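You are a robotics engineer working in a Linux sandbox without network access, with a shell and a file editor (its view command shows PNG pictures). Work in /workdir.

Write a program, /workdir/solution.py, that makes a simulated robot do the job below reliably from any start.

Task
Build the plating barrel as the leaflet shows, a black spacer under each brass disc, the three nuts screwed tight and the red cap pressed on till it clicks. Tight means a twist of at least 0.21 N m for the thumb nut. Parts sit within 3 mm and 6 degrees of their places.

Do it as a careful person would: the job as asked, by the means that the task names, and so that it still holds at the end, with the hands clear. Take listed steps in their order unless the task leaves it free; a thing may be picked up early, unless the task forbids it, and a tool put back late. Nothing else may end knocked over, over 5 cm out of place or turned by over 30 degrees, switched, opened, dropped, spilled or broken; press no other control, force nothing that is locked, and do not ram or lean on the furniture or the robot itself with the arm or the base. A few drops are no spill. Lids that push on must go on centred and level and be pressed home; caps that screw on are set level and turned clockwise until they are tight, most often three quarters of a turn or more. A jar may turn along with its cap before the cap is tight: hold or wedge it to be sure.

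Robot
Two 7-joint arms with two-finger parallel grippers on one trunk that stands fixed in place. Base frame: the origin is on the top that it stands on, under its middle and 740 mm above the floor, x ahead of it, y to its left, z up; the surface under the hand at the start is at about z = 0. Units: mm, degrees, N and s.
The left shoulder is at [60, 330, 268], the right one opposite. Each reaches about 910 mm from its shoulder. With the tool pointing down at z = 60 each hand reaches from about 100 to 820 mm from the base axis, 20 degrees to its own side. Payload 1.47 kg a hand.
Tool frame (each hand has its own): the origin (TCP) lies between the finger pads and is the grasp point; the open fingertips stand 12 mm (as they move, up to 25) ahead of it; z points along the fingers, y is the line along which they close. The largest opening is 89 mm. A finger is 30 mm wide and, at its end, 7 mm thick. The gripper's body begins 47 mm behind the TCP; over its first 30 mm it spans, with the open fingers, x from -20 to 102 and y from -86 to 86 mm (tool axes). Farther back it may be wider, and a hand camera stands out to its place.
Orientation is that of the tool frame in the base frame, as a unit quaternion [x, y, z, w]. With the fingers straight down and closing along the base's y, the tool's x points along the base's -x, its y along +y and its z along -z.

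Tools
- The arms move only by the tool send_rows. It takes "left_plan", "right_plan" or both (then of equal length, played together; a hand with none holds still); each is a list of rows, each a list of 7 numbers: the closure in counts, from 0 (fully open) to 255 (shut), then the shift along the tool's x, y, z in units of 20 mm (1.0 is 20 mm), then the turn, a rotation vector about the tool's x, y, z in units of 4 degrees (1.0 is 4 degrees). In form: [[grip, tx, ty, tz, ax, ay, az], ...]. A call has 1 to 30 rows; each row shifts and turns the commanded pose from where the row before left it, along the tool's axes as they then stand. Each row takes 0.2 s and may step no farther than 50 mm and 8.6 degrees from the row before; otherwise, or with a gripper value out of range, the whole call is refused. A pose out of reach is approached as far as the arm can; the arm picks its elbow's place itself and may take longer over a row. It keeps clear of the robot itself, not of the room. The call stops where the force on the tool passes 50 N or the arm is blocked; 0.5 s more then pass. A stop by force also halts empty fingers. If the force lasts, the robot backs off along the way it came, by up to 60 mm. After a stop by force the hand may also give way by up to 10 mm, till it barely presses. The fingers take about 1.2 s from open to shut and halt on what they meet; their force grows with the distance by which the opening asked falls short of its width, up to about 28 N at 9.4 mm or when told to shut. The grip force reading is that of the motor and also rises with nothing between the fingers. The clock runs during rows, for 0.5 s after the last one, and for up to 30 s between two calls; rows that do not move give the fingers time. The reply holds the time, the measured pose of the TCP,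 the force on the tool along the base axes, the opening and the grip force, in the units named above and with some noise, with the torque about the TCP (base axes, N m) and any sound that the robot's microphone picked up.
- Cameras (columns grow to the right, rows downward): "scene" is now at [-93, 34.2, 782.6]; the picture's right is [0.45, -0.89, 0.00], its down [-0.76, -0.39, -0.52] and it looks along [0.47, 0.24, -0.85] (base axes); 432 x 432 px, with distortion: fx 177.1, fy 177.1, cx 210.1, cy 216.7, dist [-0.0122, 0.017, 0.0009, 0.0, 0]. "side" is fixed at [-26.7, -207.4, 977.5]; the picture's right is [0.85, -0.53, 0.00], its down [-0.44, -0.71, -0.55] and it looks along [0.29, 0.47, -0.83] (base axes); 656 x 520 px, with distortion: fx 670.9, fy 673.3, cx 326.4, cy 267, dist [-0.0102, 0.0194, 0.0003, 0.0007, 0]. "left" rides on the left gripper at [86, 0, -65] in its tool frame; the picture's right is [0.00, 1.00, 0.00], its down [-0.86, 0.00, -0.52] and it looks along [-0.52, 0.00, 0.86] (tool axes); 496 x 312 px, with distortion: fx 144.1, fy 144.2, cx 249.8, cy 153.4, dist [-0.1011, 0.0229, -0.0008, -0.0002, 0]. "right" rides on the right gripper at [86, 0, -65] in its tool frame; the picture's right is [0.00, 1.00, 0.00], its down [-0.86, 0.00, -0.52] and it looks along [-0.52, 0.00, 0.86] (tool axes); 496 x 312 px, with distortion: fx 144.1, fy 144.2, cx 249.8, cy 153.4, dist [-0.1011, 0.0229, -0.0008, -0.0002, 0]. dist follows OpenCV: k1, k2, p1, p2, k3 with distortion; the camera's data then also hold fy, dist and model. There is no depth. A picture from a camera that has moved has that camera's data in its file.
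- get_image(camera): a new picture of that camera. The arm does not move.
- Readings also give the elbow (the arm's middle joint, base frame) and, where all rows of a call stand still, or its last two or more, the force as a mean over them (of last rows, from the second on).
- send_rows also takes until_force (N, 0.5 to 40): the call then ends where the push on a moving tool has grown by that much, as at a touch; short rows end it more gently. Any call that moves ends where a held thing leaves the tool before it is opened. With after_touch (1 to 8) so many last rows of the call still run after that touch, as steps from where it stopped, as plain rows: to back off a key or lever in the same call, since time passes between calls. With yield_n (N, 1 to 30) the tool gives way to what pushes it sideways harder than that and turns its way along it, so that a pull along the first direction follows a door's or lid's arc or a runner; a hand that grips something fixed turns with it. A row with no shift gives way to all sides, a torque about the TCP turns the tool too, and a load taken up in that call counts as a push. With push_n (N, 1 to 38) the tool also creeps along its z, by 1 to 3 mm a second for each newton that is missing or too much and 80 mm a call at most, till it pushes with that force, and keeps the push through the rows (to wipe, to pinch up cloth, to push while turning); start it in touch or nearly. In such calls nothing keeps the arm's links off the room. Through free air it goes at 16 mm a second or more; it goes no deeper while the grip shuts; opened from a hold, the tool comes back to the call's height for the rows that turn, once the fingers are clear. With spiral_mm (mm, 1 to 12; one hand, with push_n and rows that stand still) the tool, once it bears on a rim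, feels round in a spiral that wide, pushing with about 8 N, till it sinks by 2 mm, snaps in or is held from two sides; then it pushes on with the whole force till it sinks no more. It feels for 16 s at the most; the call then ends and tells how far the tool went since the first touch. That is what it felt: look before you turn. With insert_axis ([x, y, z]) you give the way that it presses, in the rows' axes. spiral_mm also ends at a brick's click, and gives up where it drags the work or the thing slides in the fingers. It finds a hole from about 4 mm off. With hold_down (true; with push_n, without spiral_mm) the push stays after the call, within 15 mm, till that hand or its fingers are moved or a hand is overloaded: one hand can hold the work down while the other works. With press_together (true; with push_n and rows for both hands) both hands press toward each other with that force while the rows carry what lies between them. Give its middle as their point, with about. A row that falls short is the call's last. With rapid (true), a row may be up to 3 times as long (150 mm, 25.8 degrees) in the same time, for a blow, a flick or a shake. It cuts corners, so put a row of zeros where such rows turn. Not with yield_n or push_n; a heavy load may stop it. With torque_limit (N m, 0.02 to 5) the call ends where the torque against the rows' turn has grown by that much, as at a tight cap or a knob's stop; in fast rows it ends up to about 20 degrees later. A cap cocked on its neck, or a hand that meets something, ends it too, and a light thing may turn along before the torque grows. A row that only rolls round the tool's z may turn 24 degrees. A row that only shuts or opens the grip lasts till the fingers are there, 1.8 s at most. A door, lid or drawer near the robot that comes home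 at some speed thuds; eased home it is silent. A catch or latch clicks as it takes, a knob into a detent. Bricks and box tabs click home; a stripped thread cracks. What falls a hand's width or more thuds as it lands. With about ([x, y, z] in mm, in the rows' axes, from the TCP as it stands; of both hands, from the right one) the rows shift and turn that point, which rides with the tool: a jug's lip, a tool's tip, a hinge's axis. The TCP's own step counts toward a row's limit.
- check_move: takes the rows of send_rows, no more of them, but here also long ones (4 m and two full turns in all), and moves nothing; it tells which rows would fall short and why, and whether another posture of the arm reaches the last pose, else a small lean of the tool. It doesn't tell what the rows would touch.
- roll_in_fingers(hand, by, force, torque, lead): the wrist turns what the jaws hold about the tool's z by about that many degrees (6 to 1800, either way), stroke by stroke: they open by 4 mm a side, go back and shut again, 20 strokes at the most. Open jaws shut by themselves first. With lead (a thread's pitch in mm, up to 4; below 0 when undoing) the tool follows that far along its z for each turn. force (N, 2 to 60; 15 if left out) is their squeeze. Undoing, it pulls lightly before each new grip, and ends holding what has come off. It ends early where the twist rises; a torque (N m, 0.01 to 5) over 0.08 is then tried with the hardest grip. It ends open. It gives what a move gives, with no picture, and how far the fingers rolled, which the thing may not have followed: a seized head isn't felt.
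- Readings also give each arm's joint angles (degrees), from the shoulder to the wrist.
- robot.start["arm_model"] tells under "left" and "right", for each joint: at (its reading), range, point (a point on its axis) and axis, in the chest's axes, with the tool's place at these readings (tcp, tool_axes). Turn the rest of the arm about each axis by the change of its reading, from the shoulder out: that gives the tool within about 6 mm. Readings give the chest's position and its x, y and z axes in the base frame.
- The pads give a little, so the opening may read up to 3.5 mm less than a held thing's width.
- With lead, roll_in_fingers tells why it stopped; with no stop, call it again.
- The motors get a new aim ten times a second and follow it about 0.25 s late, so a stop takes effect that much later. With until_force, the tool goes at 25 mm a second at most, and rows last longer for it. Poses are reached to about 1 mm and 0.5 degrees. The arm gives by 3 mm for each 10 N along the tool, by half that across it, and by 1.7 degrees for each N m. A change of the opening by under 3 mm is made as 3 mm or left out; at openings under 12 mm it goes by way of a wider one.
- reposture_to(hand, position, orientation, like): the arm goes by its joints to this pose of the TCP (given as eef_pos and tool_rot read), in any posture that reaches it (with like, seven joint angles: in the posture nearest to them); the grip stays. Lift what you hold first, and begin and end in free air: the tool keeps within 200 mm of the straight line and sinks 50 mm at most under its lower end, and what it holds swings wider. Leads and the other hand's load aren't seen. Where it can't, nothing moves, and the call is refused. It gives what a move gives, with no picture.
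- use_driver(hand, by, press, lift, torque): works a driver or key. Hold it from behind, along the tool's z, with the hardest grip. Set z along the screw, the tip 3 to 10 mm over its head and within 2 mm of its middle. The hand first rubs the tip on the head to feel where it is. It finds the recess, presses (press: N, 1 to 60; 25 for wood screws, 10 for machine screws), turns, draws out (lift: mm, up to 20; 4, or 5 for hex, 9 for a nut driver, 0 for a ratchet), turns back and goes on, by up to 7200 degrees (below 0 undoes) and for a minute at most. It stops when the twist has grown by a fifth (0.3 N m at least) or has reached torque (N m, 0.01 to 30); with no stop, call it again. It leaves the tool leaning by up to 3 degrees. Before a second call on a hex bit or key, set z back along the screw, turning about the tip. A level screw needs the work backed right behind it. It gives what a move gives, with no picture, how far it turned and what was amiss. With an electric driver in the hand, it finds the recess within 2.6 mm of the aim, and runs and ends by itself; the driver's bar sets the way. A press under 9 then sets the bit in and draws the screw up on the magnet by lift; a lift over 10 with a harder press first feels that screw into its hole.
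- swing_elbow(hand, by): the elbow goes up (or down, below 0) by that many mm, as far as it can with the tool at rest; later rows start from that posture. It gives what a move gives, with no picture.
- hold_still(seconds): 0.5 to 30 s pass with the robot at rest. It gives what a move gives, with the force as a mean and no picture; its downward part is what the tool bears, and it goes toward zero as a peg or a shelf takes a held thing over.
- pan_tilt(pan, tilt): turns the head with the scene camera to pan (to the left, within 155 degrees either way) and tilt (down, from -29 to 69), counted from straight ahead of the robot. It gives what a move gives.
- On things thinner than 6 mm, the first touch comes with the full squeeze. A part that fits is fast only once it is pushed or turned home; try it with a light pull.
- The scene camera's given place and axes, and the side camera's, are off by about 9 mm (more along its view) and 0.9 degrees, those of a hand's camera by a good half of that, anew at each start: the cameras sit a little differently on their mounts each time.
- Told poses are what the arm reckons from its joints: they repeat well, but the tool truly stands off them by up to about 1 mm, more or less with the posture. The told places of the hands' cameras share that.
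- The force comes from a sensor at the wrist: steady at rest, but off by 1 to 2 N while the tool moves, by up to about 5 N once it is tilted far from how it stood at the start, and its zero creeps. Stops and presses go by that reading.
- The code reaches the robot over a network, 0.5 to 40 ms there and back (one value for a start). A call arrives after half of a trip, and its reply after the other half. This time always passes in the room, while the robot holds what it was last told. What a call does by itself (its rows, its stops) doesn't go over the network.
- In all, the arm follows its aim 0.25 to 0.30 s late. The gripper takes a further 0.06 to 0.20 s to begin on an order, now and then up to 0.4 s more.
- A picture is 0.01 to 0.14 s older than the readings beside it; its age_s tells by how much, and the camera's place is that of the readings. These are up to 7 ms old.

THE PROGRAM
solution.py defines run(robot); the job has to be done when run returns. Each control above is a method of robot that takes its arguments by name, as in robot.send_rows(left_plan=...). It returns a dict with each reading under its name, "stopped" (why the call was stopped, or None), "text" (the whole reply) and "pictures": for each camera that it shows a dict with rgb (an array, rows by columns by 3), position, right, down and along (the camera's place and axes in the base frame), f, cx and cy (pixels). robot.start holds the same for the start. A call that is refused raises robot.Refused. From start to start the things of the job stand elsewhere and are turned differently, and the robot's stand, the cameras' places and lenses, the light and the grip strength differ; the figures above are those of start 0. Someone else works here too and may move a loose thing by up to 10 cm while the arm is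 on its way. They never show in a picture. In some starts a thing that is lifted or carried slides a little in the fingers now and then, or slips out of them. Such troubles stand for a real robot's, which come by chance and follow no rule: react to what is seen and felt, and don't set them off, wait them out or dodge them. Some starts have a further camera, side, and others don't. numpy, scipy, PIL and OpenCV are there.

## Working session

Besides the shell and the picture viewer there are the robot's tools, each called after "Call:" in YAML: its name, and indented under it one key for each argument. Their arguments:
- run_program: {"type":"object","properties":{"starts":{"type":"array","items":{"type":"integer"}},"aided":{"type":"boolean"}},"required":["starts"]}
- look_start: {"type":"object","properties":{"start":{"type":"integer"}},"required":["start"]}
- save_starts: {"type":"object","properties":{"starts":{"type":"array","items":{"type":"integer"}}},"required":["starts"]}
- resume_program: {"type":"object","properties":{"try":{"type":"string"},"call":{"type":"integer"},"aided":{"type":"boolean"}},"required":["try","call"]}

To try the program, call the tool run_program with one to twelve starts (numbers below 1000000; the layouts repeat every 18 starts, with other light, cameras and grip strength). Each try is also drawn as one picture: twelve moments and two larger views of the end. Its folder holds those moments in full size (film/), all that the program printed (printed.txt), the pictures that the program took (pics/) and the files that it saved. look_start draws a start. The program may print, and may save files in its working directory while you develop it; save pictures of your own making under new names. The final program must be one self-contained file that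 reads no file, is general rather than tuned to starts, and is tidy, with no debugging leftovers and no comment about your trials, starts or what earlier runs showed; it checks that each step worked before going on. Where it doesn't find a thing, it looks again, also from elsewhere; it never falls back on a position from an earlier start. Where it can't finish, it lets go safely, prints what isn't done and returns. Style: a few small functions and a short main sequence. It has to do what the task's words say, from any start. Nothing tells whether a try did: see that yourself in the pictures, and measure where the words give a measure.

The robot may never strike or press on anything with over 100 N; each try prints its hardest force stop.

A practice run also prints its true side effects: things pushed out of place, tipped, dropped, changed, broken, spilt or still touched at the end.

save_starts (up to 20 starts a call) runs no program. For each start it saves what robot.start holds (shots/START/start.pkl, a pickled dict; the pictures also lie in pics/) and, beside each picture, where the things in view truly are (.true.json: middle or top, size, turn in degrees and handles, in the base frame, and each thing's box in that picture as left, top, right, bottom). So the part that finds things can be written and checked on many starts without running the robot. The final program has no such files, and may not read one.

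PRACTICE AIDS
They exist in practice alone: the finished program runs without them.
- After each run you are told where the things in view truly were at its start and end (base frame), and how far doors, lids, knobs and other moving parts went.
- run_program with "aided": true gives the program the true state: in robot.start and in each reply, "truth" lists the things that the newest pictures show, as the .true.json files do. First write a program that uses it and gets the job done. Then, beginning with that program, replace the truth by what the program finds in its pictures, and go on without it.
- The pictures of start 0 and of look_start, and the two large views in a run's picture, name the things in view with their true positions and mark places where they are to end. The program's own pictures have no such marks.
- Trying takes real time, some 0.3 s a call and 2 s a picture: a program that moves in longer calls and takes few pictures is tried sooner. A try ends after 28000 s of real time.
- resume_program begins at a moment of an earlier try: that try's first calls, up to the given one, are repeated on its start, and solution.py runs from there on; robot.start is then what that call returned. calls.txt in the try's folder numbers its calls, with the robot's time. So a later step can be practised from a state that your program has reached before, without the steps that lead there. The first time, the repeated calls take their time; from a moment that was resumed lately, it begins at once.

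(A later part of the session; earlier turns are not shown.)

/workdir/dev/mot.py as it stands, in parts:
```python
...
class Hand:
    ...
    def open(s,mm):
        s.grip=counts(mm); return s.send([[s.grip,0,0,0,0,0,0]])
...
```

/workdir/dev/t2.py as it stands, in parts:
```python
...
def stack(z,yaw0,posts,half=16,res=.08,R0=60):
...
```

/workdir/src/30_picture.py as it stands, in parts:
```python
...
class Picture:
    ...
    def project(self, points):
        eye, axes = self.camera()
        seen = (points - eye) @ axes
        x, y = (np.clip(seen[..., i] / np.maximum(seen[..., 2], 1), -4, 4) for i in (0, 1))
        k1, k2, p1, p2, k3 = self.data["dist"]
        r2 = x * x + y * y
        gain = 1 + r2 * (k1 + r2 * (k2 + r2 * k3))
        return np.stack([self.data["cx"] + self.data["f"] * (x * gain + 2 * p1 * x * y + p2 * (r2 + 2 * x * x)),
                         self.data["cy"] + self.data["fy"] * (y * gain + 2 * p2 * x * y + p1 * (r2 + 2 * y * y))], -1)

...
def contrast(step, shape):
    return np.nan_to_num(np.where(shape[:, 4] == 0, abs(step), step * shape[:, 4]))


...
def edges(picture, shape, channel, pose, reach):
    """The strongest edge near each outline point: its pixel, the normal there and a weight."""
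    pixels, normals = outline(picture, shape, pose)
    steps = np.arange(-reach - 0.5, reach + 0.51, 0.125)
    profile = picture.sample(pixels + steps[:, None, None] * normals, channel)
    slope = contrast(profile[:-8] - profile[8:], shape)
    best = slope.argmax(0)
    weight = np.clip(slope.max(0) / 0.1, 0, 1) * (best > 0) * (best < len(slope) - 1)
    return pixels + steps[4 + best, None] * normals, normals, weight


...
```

View /workdir/view/a.png

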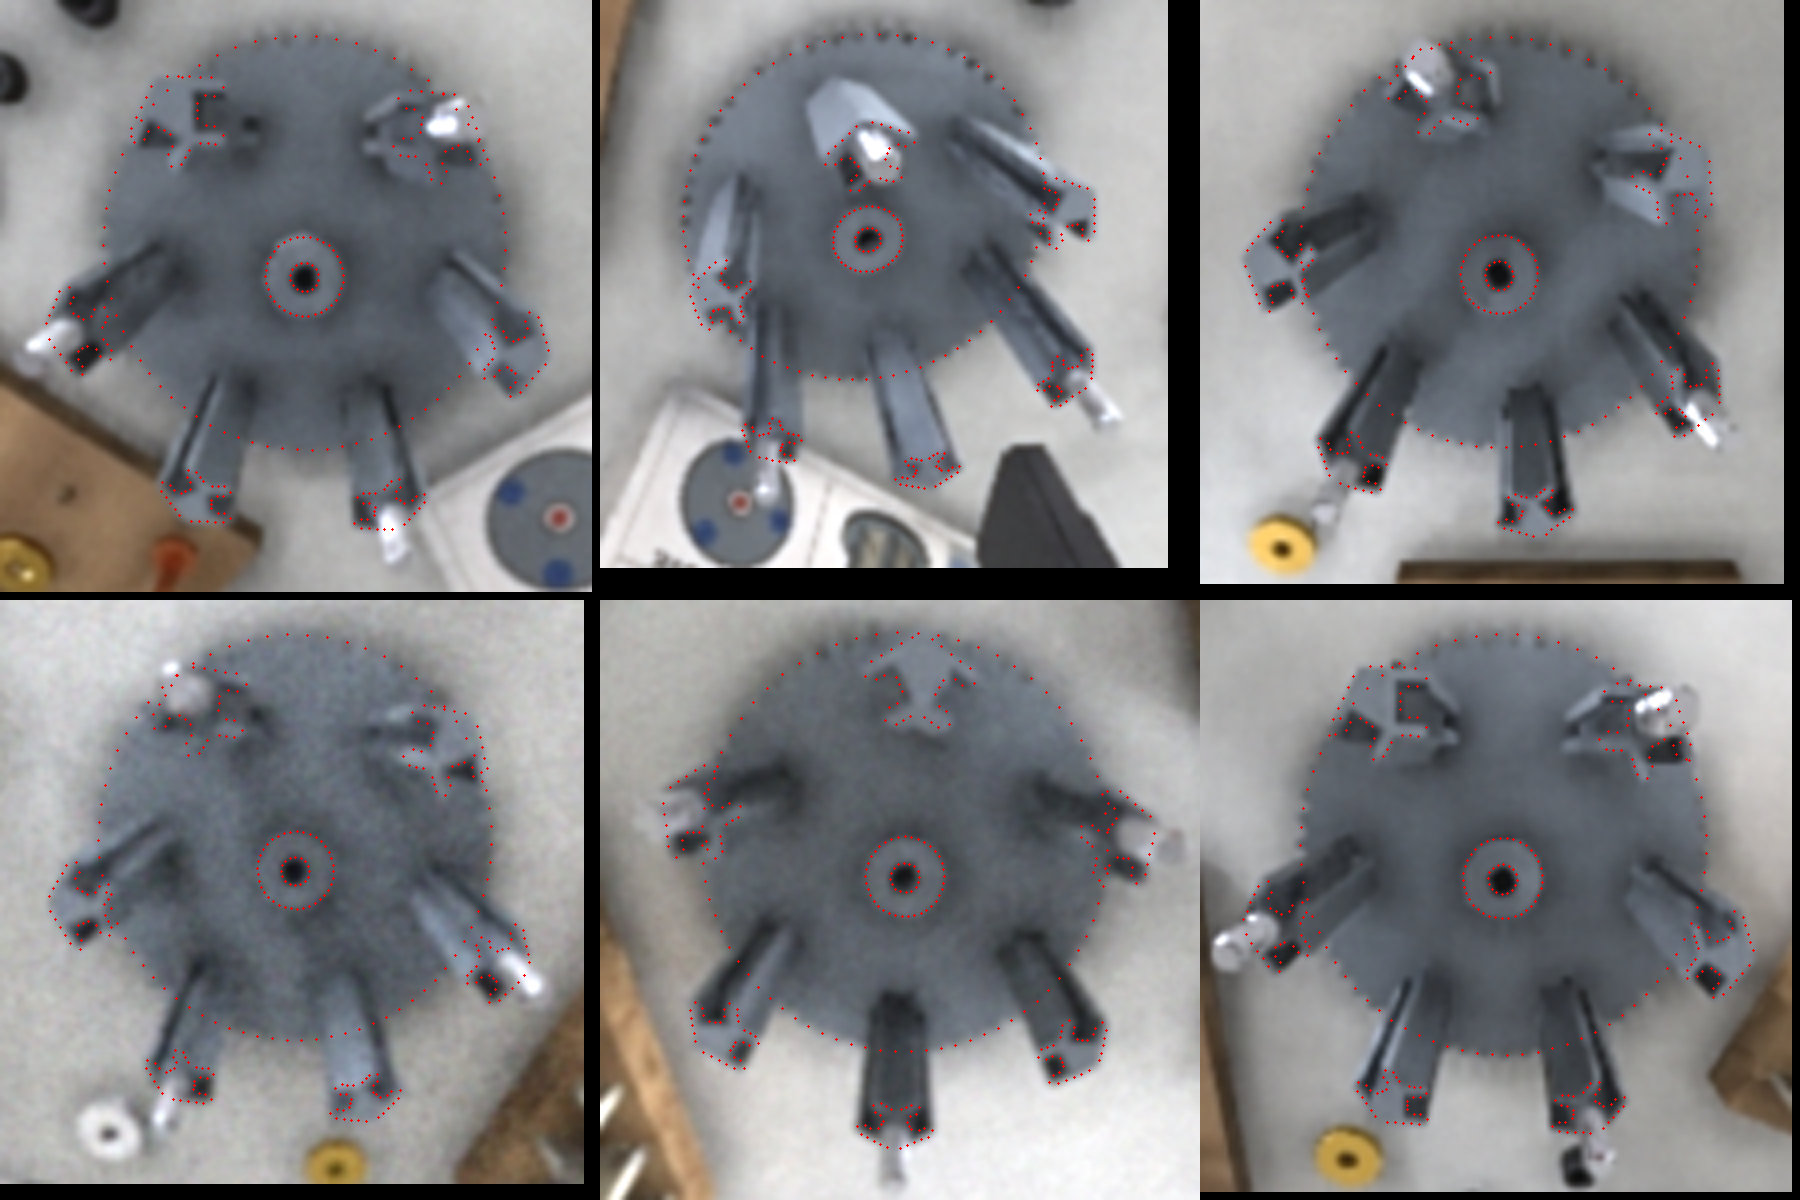

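```bash
cd /workdir/dev; python - <<'E'
s=open('../src/30_picture.py').read()
s=s.replace('''        return np.stack([self.data["cx"] + self.data["f"] * (x * gain + 2 * p1 * x * y + p2 * (r2 + 2 * x * x)),
                         self.data["cy"] + self.data["fy"] * (y * gain + 2 * p2 * x * y + p1 * (r2 + 2 * y * y))], -1)''',
'''        column = self.data["cx"] + self.data["f"] * (x * gain + 2 * p1 * x * y + p2 * (r2 + 2 * x * x))
        row = self.data["cy"] + self.data["fy"] * (y * gain + 2 * p2 * x * y + p1 * (r2 + 2 * y * y))
        return np.stack([column, row], -1) - 0.5''')
s=s.replace('''    slope = contrast(profile[:-8] - profile[8:], shape)
''','''    profile = np.exp(profile - profile[len(steps) // 2])
    slope = contrast(profile[:-8] - profile[8:], shape)
''')
open('../src/30_picture.py','w').write(s)
E
python t7.py | tail -48 | awk 'NR<=36 && NR%3==0 || NR>36'; python t7.py | grep "^15 l"
```

```text
1 l 5 [-0.38 -0.36 -0.63] [ 3.65 -0.44  1.27  0.23  0.26  0.4 ] rms [0.28 0.16 0.11] 0.9
2 r 5 [ 0.76  0.03 -0.08] [ 0.35  0.52 -2.61  0.12  0.3  -0.53] rms [0.43 0.16 0.22] 1.0
4 l 5 [-0.13 -0.85 -0.12] [ 0.99 -6.2  -3.75 -0.62  0.52 -0.38] rms [0.17 0.6  0.14] 0.9
5 r 5 [-0.95 -0.23  0.56] [-1.31  1.25 -4.38 -0.28  0.81 -0.27] rms [0.21 0.33 0.13] 1.0
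7 l 5 [-0.25  0.13  0.01] [-0.47 -3.6  -0.44  0.35  0.07  0.22] rms [0.13 0.08 0.11] 0.8
8 r 5 [-0.28 -0.73  0.42] [-3.02  4.48  0.26 -0.06 -0.6   0.23] rms [0.25 0.16 0.26] 0.5
10 l 5 [-0.57 -0.49 -0.45] [ 4.42 -3.01  9.36  0.15 -0.05  0.24] rms [0.17 0.11 0.1 ] 0.6
11 r 5 [ 0.19 -0.38  0.71] [ 5.32 -0.41 -8.42 -0.52  0.82 -0.18] rms [0.43 0.16 0.15] 0.8
13 l 4 [ 0.5  -0.72 -0.16] [-0.39 -0.33  1.63 -0.11  0.28  0.04] rms [0.04 0.18 0.12] 0.6
14 r 5 [ 0.15 -0.24  0.22] [-4.09  1.8  -2.54  0.15 -0.04 -0.4 ] rms [0.52 0.31 0.34] 0.6
16 l 5 [ 0.1  -0.24 -0.19] [ 2.88 -0.89 -4.3  -0.16 -0.46  0.02] rms [0.09 0.1  0.11] 0.8
17 r 2 [-0.99 -0.24 -0.54] [-3.41 -1.98 -3.88 -0.38  0.41  0.17] rms [0.29 0.22 0.14] 0.3
0 w 0.56 median px 0.0 mad 0.37
1 w 0.71 median px -0.31 mad 0.44
2 w 0.71 median px 0.63 mad 0.37
3 w 0.76 median px 0.63 mad 0.37
4 w 0.54 median px 1.0 mad 0.25
5 w 0.77 median px -0.13 mad 0.38
6 w 0.67 median px 0.13 mad 0.38
7 w 0.97 median px 0.12 mad 0.25
8 w 0.99 median px 0.38 mad 0.25
9 w 0.99 median px 0.38 mad 0.25
10 w 0.52 median px -0.37 mad 0.5
[ 0.42  0.34 -1.13  0.07  0.09 -0.1 ] [2.65 2.7  4.24 0.31 0.36 0.38]
15 l 5 [-0.13  0.07  0.01] [ 0.3  -2.1  -7.64 -0.45 -0.27 -0.21] rms [0.95 0.64 0.45] 0.5
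```

```bash
cd /workdir; ls; ls src dev runs; wc -l src/*.py dev/*.py; cat src/10_head.py src/20_arm.py src/30_picture.py
```

```text
dev
mont.py
pics
runs
shots
solution.py
src
start0
truth.py
view
dev:
__pycache__
ba.py
base0.py
data.py
exp.py
geo.py
kin.py
lib.py
m0.pkl
m1.pkl
mk.py
mock.py
mot.py
t1.py
t2.py
t3.py
t4.py
t5.py
t6.py
t7.py
x0left.npy

runs:
002_start0
003_start0
004_start0
005_start14
006_start10
007_start13
008_start0
009_start0
010_start0
011_start0
012_start0
013_start0
014_start0
015_start0
016_start0
017_start0
018_start0
018_start12
019_start0
019_start1
019_start12
019_start15
020_start0
021_start1
021_start2
021_start3
021_start4
021_start5
021_start6
021_start7
021_start8
021_start9
022_start10
022_start11
022_start12
022_start13
022_start14
022_start15
022_start16
022_start17

src:
10_head.py
20_arm.py
30_picture.py
   42 src/10_head.py
   99 src/20_arm.py
  135 src/30_picture.py
   68 dev/ba.py
   35 dev/base0.py
   11 dev/data.py
   38 dev/exp.py
   24 dev/geo.py
   35 dev/kin.py
   23 dev/lib.py
   15 dev/mk.py
   18 dev/mock.py
   62 dev/mot.py
   22 dev/t1.py
   46 dev/t2.py
   10 dev/t3.py
   15 dev/t4.py
   11 dev/t5.py
   26 dev/t6.py
   26 dev/t7.py
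  761 total
import cv2
import numpy as np
from scipy.ndimage import map_coordinates
from scipy.optimize import least_squares
from scipy.spatial.transform import Rotation

UP = np.array([0.0, 0.0, 1.0])
TRAVEL = 290


class Trouble(Exception):
    """A step did not work out."""


def wrap(angle, period=360):
    return (angle + period / 2) % period - period / 2


def unit(angle):
    angle = np.radians(angle)
    return np.stack([np.cos(angle), np.sin(angle), 0 * angle], -1)


def bearing(vector):
    return np.degrees(np.arctan2(vector[..., 1], vector[..., 0]))


def flat(vector):
    return np.hypot(vector[..., 0], vector[..., 1])


def at_height(point, z):
    return np.array([point[0], point[1], z], float)


def turn(vector):
    return Rotation.from_rotvec(vector, degrees=True).as_matrix()


def pointing(heading, lean=0):
    """Tool axes with the fingers down, the camera toward `heading` and the wrist leaning that way."""
    return np.array([unit(heading), unit(heading - 90), -UP]).T @ turn([0, -lean, 0])
class Arm:
    """One arm: its latest readings, its kinematics and its plain moves."""

    def __init__(self, robot, side):
        model, chest = robot.start["arm_model"][side], np.array(robot.start["chest position"])
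        self.robot, self.side, self.grip = robot, side, 0.0
        self.zero, self.limits, self.axes = (np.array(model[key], float) for key in ("at", "range", "axis"))
        self.pivots, self.tcp = model["point"] + chest, model["tcp"] + chest
        self.tool, self.shoulder = np.array(model["tool_axes"]).T, self.pivots[0]
        self.outward = np.sign(self.shoulder[1])
        self.mount = np.zeros(6)
        self.note(robot.start)

    def note(self, reply):
        self.pos, quat, self.joints, self.opening, self.force, self.torque = (
            np.array(reply[f"{self.side}_{key}"], float)
            for key in ("eef_pos", "tool_rot", "joint angles", "opening", "contact_force", "torque"))
        self.rot = Rotation.from_quat(quat).as_matrix()
        return reply

    def forward(self, joints):
        rot, shift = np.eye(3), np.zeros(3)
        for pivot, step in zip(self.pivots, turn(self.axes * (joints - self.zero)[:, None])):
            rot, shift = rot @ step, shift + rot @ (pivot - step @ pivot)
        return rot @ self.tcp + shift, rot @ self.tool

    def posture(self, pos, rot):
        """Elbow-up joint angles for a tool pose, or None."""
        wrist = pos - 247 * rot[:, 2] - self.shoulder
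        upper, fore, span = 297.7, 351.2, np.hypot(flat(wrist) - 76, wrist[2])
        if not 130 < span < 645:
            return None
        rise = np.arctan2(wrist[2], flat(wrist) - 76) + np.arccos((upper**2 + span**2 - fore**2) / (2 * upper * span))
        lift = 79.8 - np.degrees(rise)
        bend = 202.9 - np.degrees(np.arccos((upper**2 + fore**2 - span**2) / (2 * upper * fore)))
        roll = self.outward * wrap(bearing(rot[:, 0]) - bearing(wrist))
        low, high = self.limits[:, 0] + 1.5, self.limits[:, 1] - 1.5
        seed = np.clip([-self.outward * bearing(wrist), lift, 0, bend, 0, 180 - bend - lift, roll], low + 1, high - 1)

        def miss(joints):
            there, axes = self.forward(joints)
            return np.r_[there - pos, 200 * (axes - rot).ravel(), 0.01 * joints[2]]

        found = least_squares(miss, seed, bounds=(low, high), max_nfev=30, xtol=1e-4)
        return found.x if np.linalg.norm(found.fun[:12]) < 1 else None

    def rolled(self, pos, roll):
        """Upright tool axes at a place, with the last joint at about `roll`."""
        return pointing(bearing(pos - self.shoulder) + self.outward * np.clip(roll, -150, 150))

    def fly(self, pos, rot, splits=2):
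        """Go through free air by the joints, in legs that keep near the straight line; False if it can't."""
        goal = self.posture(pos, rot)
        if goal is None:
            return False
        via, middle = (self.pos + pos) / 2, self.forward((self.joints + goal) / 2)[0]
        if splits and (np.linalg.norm(middle - via) > 170 or middle[0] > max(pos[0], self.pos[0], 440) + 10):
            out = via - self.shoulder
            via = via + unit(bearing(out)) * max(0, 230 - flat(out))
            if self.fly(via, self.rolled(via, (self.joints[6] + goal[6]) / 2), splits - 1):
                return self.fly(pos, rot, splits - 1)
        try:
            reply = self.note(self.robot.reposture_to(
                hand=self.side, position=pos.tolist(), like=goal.tolist(),
                orientation=Rotation.from_matrix(rot).as_quat().tolist()))
        except self.robot.Refused:
            return False
        return not reply["stopped"]

    def rows(self, pos, rot=None, step=45):
        """Rows of at most `step` mm along the straight line to a pose."""
        spin = np.zeros(3) if rot is None else Rotation.from_matrix(self.rot.T @ rot).as_rotvec(degrees=True)
        way = self.rot.T @ (pos - self.pos)
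        count = int(np.clip(np.ceil(max(np.linalg.norm(way) / step, np.linalg.norm(spin) / 8)), 1, 30))
        return [[self.grip, *(way @ turn(spin * i / count) / count / 20).tolist(), *(spin / count / 4).tolist()]
                for i in range(count)]

    def send(self, rows, **options):
        return self.note(self.robot.send_rows(**{f"{self.side}_plan": rows}, **options))

    def slide(self, pos, rot=None, step=45, **options):
        return self.send(self.rows(pos, rot, step), **options)

    def can_slide(self, pos):
        return "fall short" not in self.robot.check_move(**{f"{self.side}_plan": self.rows(pos, step=15)})["text"]

    def fingers(self, opening):
        """Open to so many mm; 0 squeezes as hard as the gripper can."""
        self.grip = float(np.clip((88.8 - opening) / 0.35, 0, 255)) if opening else 255.0
        self.send([[self.grip, 0, 0, 0, 0, 0, 0]])

    def rise(self, z=TRAVEL):
        if self.pos[2] < z - 5:
            self.slide(at_height(self.pos, z))

    def park(self):
        self.rise()
        rest = at_height(self.shoulder + 400 * unit(75 * self.outward), TRAVEL)
        return self.fly(rest, self.rolled(rest, self.joints[6]))
LIGHT, YELLOW, BLUE, RED, WARM = np.array(
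    [[1 / 3, 1 / 3, 1 / 3], [-0.4, 1.4, -1], [-1, 0, 1], [1, -1.5, 0.5], [1, 0, -1]], np.float32)


class Picture:
    """A hand camera's picture: the logarithm of its colours, with the bench's grey at zero."""

    def __init__(self, arm, data):
        self.arm, self.data = arm, data
        self.told = Rotation.from_matrix(np.array([data["right"], data["down"], data["along"]]).T).as_matrix()
        colours = np.log(cv2.GaussianBlur(np.asarray(data["rgb"], np.float32), (0, 0), 0.6) + 6)
        some = colours[::3, ::3].reshape(-1, 3)
        grey = np.median(some - some.mean(1, keepdims=True), 0)
        some = colours[:170:2, 100:400:2].reshape(-1, 3)
        for _ in range(3):
            grey = np.median(some[np.argsort(np.ptp(some - grey, axis=1))[:len(some) // 4]], 0)
        self.colours = colours - grey

    def camera(self):
        """The camera's place and axes, corrected by what is known of its mount."""
        return self.data["position"] + self.told @ self.arm.mount[:3], self.told @ turn(self.arm.mount[3:])

    def project(self, points):
        eye, axes = self.camera()
        seen = (points - eye) @ axes
        x, y = (np.clip(seen[..., i] / np.maximum(seen[..., 2], 1), -4, 4) for i in (0, 1))
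        k1, k2, p1, p2, k3 = self.data["dist"]
        r2 = x * x + y * y
        gain = 1 + r2 * (k1 + r2 * (k2 + r2 * k3))
        column = self.data["cx"] + self.data["f"] * (x * gain + 2 * p1 * x * y + p2 * (r2 + 2 * x * x))
        row = self.data["cy"] + self.data["fy"] * (y * gain + 2 * p2 * x * y + p1 * (r2 + 2 * y * y))
        return np.stack([column, row], -1) - 0.5

    def sample(self, pixels, channel, rows=182):
        """A colour channel at these pixels; NaN outside the picture and where the fingers begin."""
        grid = pixels.reshape(-1, pixels.shape[-2], 2).astype(np.float32)
        values = cv2.remap(self.colours[:rows] @ channel, grid, None, cv2.INTER_CUBIC, borderValue=np.nan)
        return values.reshape(pixels.shape[:-1])


def ring(radius, z, sign, foot=None, centre=(0, 0)):
    """Edge points, as rows of: x, y, z, outward bearing, sign of the inside's contrast, z of the wall's foot."""
    angles = np.linspace(0, 360, int(np.clip(2.5 * radius, 16, 72)), endpoint=False)
    return np.array([[*(centre + radius * unit(a)[:2]), z, a, sign, z if foot is None else foot] for a in angles])


def side(start, end, z, sign, count, foot=None):
    """Edge points along a line that has the inside on its left."""
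    start, end = np.array(start, float), np.array(end, float)
    return np.array([[*(start + (end - start) * (i + 1) / (count + 1)), z, bearing(end - start) - 90, sign,
                      z if foot is None else foot] for i in range(count)])


def placed(shape, pose):
    """Edge points turned by pose[3] and moved to pose[:3]."""
    shape = shape + [0, 0, 0, pose[3], 0, pose[2]]
    shape[:, :3] = shape[:, :3] @ turn(pose[3] * UP).T + pose[:3]
    return shape


def outline(picture, shape, pose):
    """Where the edge points lie in the picture, and the outward normals there."""
    shape = placed(shape, pose)
    facing = np.sum((picture.camera()[0] - shape[:, :3]) * unit(shape[:, 3]), 1) > 0
    points = np.c_[shape[:, :2], np.where(facing, shape[:, 5], shape[:, 2])]
    pixels = picture.project(points)
    along = picture.project(points + unit(shape[:, 3] + 90) / 10) - pixels
    return pixels, np.c_[-along[:, 1], along[:, 0]] / flat(along)[:, None]


def contrast(step, shape):
    return np.nan_to_num(np.where(shape[:, 4] == 0, abs(step), step * shape[:, 4]))


def search(picture, shape, channel, pose, reach, yaws=(0,)):
    """The pose within `reach` mm, at one of the turns, whose outline meets the most contrast."""
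    steps = np.arange(-reach, reach + 0.1, max(1, reach / 12))
    shifts = np.stack(np.meshgrid(steps, steps, 0, 0), -1).reshape(-1, 4)
    scores = []
    for yaw in yaws:
        start = pose + [0, 0, 0, yaw]
        pixels, normals = outline(picture, shape, start)
        rates = np.array([outline(picture, shape, start + shift)[0] - pixels for shift in np.eye(4)[:2]])
        pixels = pixels + np.einsum("si,ipk->spk", shifts[:, :2], np.clip(rates, -3, 3))
        step = picture.sample(pixels - normals, channel) - picture.sample(pixels + normals, channel)
        scores.append(np.tanh(contrast(step, shape) / 0.3).mean(1))
    yaw, shift = np.unravel_index(np.argmax(scores), np.shape(scores))
    return pose + shifts[shift] + [0, 0, 0, yaws[yaw]]


def edges(picture, shape, channel, pose, reach):
    """The strongest edge near each outline point: its pixel, the normal there and a weight."""
    pixels, normals = outline(picture, shape, pose)
    steps = np.arange(-reach - 0.5, reach + 0.51, 0.125)
    profile = picture.sample(pixels + steps[:, None, None] * normals, channel)
    profile = np.exp(profile - profile[len(steps) // 2])
    slope = contrast(profile[:-8] - profile[8:], shape)
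    best = slope.argmax(0)
    weight = np.clip(slope.max(0) / 0.1, 0, 1) * (best > 0) * (best < len(slope) - 1)
    return pixels + steps[4 + best, None] * normals, normals, weight


def misfit(picture, shape, pose, found):
    pixels, normals, weight = found
    return weight * np.sum((outline(picture, shape, pose)[0] - pixels) * normals, 1)


def fit(picture, shape, channel, pose, free=(0, 1)):
    """Refine the free entries of a pose (x, y, z, yaw) by the edges; also the share of the outline that agrees."""
    basis = np.eye(4)[list(free)]
    for reach in (2.5, 2, 1.5):
        found = edges(picture, shape, channel, pose, reach)
        change = least_squares(lambda x: np.r_[misfit(picture, shape, pose + x @ basis, found), x / 50],
                               np.zeros(len(basis)), loss="cauchy", f_scale=0.4, xtol=1e-3, ftol=1e-4).x
        pose = pose + change @ basis
    return pose, np.mean(found[2] * (abs(misfit(picture, shape, pose, found)) < 0.7))


def calibrate(arm, pictures, shape, pose):
    """Find how the hand's camera sits on its mount from several pictures of the wheel; gives the wheel's pose."""
    poses = [fit(picture, shape, LIGHT, search(picture, shape, LIGHT, pose, 12), (0, 1, 3))[0] for picture in pictures]
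    for reach in (2.5, 2, 1.5, 1.5):
        found = [edges(picture, shape, LIGHT, start, reach) for picture, start in zip(pictures, poses)]

        def residuals(x):
            arm.mount = x[3:]
            wheel = np.insert(x[:3], 2, 0)
            return np.concatenate([misfit(picture, shape, wheel, seen) for picture, seen in zip(pictures, found)]
                                  + [x[3:6] / 8, x[6:]])

        best = least_squares(residuals, np.r_[np.delete(pose, 2), arm.mount], loss="soft_l1" if reach > 2 else "cauchy",
                             f_scale=0.4, xtol=1e-4, ftol=1e-4).x
        arm.mount, pose = best[3:], np.insert(best[:3], 2, 0)
        poses = [pose] * len(pictures)
    return pose
```

```bash
cd /workdir; cat dev/lib.py dev/data.py dev/t7.py dev/mock.py dev/truth.py truth.py 2>/dev/null; cat solution.py
```

```text
import sys,glob,types,time,pickle
sys.path.insert(0,'/workdir/dev')
for _f in sorted(glob.glob('/workdir/src/*.py')): exec(compile(open(_f).read(),_f,'exec'))
from data import *
np.set_printoptions(suppress=True,precision=2,linewidth=170)
def wheel_truth(i):
    t=[t for t in truth(i) if 'wheel' in t['name']][0]; return np.array([*t['centre'][:2],0,t['yaw']],float)
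def load(i,mounts=None):
    A={s:types.SimpleNamespace(side=s,mount=np.zeros(6) if mounts is None else mounts[i,s]) for s in('left','right')}
    return A,[(s,t,Picture(A[s],p)) for s,t,p in shots(i)]
def draw(p,shape,pose,box=None,sc=5,gain=1.0):
    im=np.clip(np.exp(p.colours)*120*gain,0,255).astype(np.uint8)[:,:,::-1]
    px,n=outline(p,shape,pose)
    c=px.mean(0); h=box or int(abs(px-c).max()+8); x0,y0=int(c[0]-h),int(c[1]-h)
    im=cv2.copyMakeBorder(im,200,200,200,200,0)[y0+200:y0+200+2*h,x0+200:x0+200+2*h]
    im=cv2.resize(im,None,fx=sc,fy=sc,interpolation=cv2.INTER_CUBIC)
    for q in px: cv2.circle(im,(int((q[0]-x0+.5)*sc),int((q[1]-y0+.5)*sc)),1,(0,0,255),-1)
    return im
def sheet(ims,cols,out='/workdir/view/a.png'):
    h=max(i.shape[0] for i in ims); w=max(i.shape[1] for i in ims)
    ims=[cv2.copyMakeBorder(i,0,h-i.shape[0],0,w-i.shape[1],0) for i in ims]
    while len(ims)%cols: ims.append(ims[0]*0)
    cv2.imwrite(out,np.vstack([np.hstack(ims[i:i+cols]) for i in range(0,len(ims),cols)]))
import glob,json,cv2,numpy as np,sys,pickle
sys.path.insert(0,'/workdir')
from truth import truth
def run_dir(i): return glob.glob(f'/workdir/runs/02[012]_start{i}')[0]
def pic(f):
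    p=json.load(open(f[:-4]+'.json')); p['rgb']=cv2.imread(f)[:,:,::-1].copy(); p['file']=f; return p
def shots(i):
    d=run_dir(i); fs=[f for f in sorted(glob.glob(d+'/pics/*.png')) if '/000_' not in f]
    tags=[l.split()[:2] for l in open(d+'/log.txt') if 'True' in l]
    assert len(fs)==len(tags)
    return [(s,t,pic(f)) for (s,t),f in zip(tags,fs)]
from lib import *
def half():
    c=[(58.5,33.8),(45.4,26.2),(45.4,19.2),(49,19.2),(49,25),(55,25),(55,19.2),(58.5,19.2)]
    E=[(1,2,0,3),(2,3,0,1),(3,4,1,2),(4,5,1,3),(5,6,1,2),(6,7,0,1),(7,0,0,5)]
    return np.vstack([side(c[a],c[b],107.5,s,n) for a,b,s,n in E]),np.concatenate([[k]*e[3] for k,e in enumerate(E)])
h,g=half(); h=np.vstack([h,h*[1,-1,1,-1,1,1]]); g=np.r_[g,g]
posts=np.vstack([placed(h,np.array([0,0,0,30+60*k])) for k in range(6)]); g=np.tile(g,6)
parts=[posts,ring(15,26,1),ring(5.5,26,-1),ring(5.5,26,-1),ring(80.5,16,-1)]
shape=np.vstack(parts); g=np.r_[g,np.concatenate([[7+k]*len(p) for k,p in enumerate(parts[1:])])]
if __name__=='__main__':
  M={};W={};R=[];ims=[]
  for i in range(18):
    A,S=load(i); w=wheel_truth(i)
    for side_ in A:
        P=[p for s,t,p in S if s==side_ and t=='wheel']
        t=time.time(); pose=calibrate(A[side_],P,shape,w)
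        M[i,side_]=A[side_].mount; W[i,side_]=pose
        F=np.array([fit(p,posts,LIGHT,pose+[1,-1,0,1],(0,1,3))[0]-pose for p in P])
        print(i,side_[0],len(P),(pose-w)[[0,1,3]],A[side_].mount,'rms',np.sqrt((F**2).mean(0))[[0,1,3]],round(time.time()-t,1))
        for p in P:
            f=edges(p,shape,LIGHT,pose,1.5); e=misfit(p,shape,pose,(f[0],f[1],1)); R.append(np.c_[g,e,f[2]])
        if i in(1,5,13): ims.append(draw(P[0],shape,pose,gain=1.6,sc=4))
  pickle.dump((M,W),open('/workdir/dev/m1.pkl','wb')); R=np.vstack(R)
  for k in range(11):
    r=R[R[:,0]==k]; ok=r[:,2]>.3; print(k,'w',r[:,2].mean().round(2),'median px',np.median(r[ok,1]).round(2),'mad',np.median(abs(r[ok,1]-np.median(r[ok,1]))).round(2))
  m=np.array(list(M.values())); print(m.mean(0),m.std(0)); sheet(ims,3)
import pickle,numpy as np,sys
sys.path.insert(0,'/workdir')
from scipy.spatial.transform import Rotation
from truth import truth
class Mock:
    class Refused(Exception): pass
    def __init__(s,i):
        s.start=pickle.load(open(f'/workdir/shots/{i}/start.pkl','rb')); s.start['truth']=truth(i); s.state=dict(s.start); s.log=[]
    def reposture_to(s,hand,position,orientation,like):
        s.log.append((hand,np.array(s.state[hand+'_joint angles']),np.array(like)))
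        s.state.update({hand+'_eef_pos':position,hand+'_tool_rot':orientation,hand+'_joint angles':like,'stopped':None}); return dict(s.state)
    def get_image(s,camera): return dict(s.state)
    def send_rows(s,**k):
        for h in ('left','right'):
            for r in k.get(h+'_plan',[]):
                R=Rotation.from_quat(s.state[h+'_tool_rot']); s.state[h+'_eef_pos']=np.array(s.state[h+'_eef_pos'])+R.apply(np.array(r[1:4])*20)
                s.state[h+'_tool_rot']=(R*Rotation.from_rotvec(np.array(r[4:])*4,degrees=True)).as_quat()
        return dict(s.state)
import json,glob
def truth(i):
    out={}
    for f in glob.glob(f'/workdir/shots/{i}/pics/*.true.json'):
        for t in json.load(open(f))['things']:
            out[(t['name'],tuple(t['centre']))]=t
    return sorted(out.values(),key=lambda t:t['name'])
if __name__=='__main__':
    for i in range(18):
        T=truth(i)
        s=f'{i}: '
        last=None
        for t in T:
            if t['name']!=last: s+='\n   '+t['name'][-8:]+' '
            last=t['name']
            s+=f"{[int(x) for x in t['centre']]}"+(f"y{t['yaw']:.0f}" if t['name'] in('barrel gear wheel','end plate','contact rod','punched panel') else '')+' '
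        print(s.replace('\n   ',' |').replace(', ',','))
import sys,time
for f in ('10_head','20_arm'): exec(open(f'/workdir/src/{f}.py').read())
np.set_printoptions(suppress=True,precision=1,linewidth=170)
def run(robot):
    L,R=Arm(robot,'left'),Arm(robot,'right')
    T=robot.start['truth']; T=T['things'] if isinstance(T,dict) else T
    w=np.array([t['centre'] for t in T if 'wheel' in t['name']][0],float)
    def shot(a,tag,pos,h):
        t=time.process_time(); ok=a.fly(np.array(pos,float),pointing(h)); t=time.process_time()-t
        if ok: rep=robot.get_image(camera=a.side)
        print(a.side,tag,np.array(pos),round(float(h)),ok,a.joints,round(t,2),file=open('log.txt','a'))
    R.park()
    for a in (L,R):
        o=a.outward
        S=[(45,330,0),(0,320,0),(-45,380,0),(-50,520,130),(-40,260,130),(40,260,130)] if a is L else [(0,320,0),(45,380,0),(35,420,130),(50,260,130)]
        for b,r,rel in S:
            shot(a,'survey',at_height(a.shoulder+r*unit(b),TRAVEL),b+rel)
        b=bearing(w-a.shoulder); d=flat(w-a.shoulder)
        for rel,z,back in ((135,190,40),(45,190,40),(0,250,86),(-45,190,40),(-135,190,40)):
            p=at_height(w-back*unit(b+rel),z); v=p-a.shoulder; r=flat(v)
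            p=p+unit(bearing(v))*(np.clip(r,180,660)-r)
            shot(a,'wheel',p,b+rel)
        if a is L:
            P=[t for t in T if 'panel' in t['name']]; E=[t for t in T if 'plate' in t['name']]
            a.rise()
            if P:
                c=np.mean([t['centre'] for t in P],0); h=P[0]['yaw']
                if abs(wrap(h-bearing(c-a.shoulder)))>150: h+=180
                shot(a,'rack',at_height(c-50*unit(h),200),h)
            if E:
                c=np.array(E[0]['centre'],float); h=bearing(c-a.shoulder)-40
                shot(a,'plate',at_height(c-60*unit(h),190),h)
            a.park()
```

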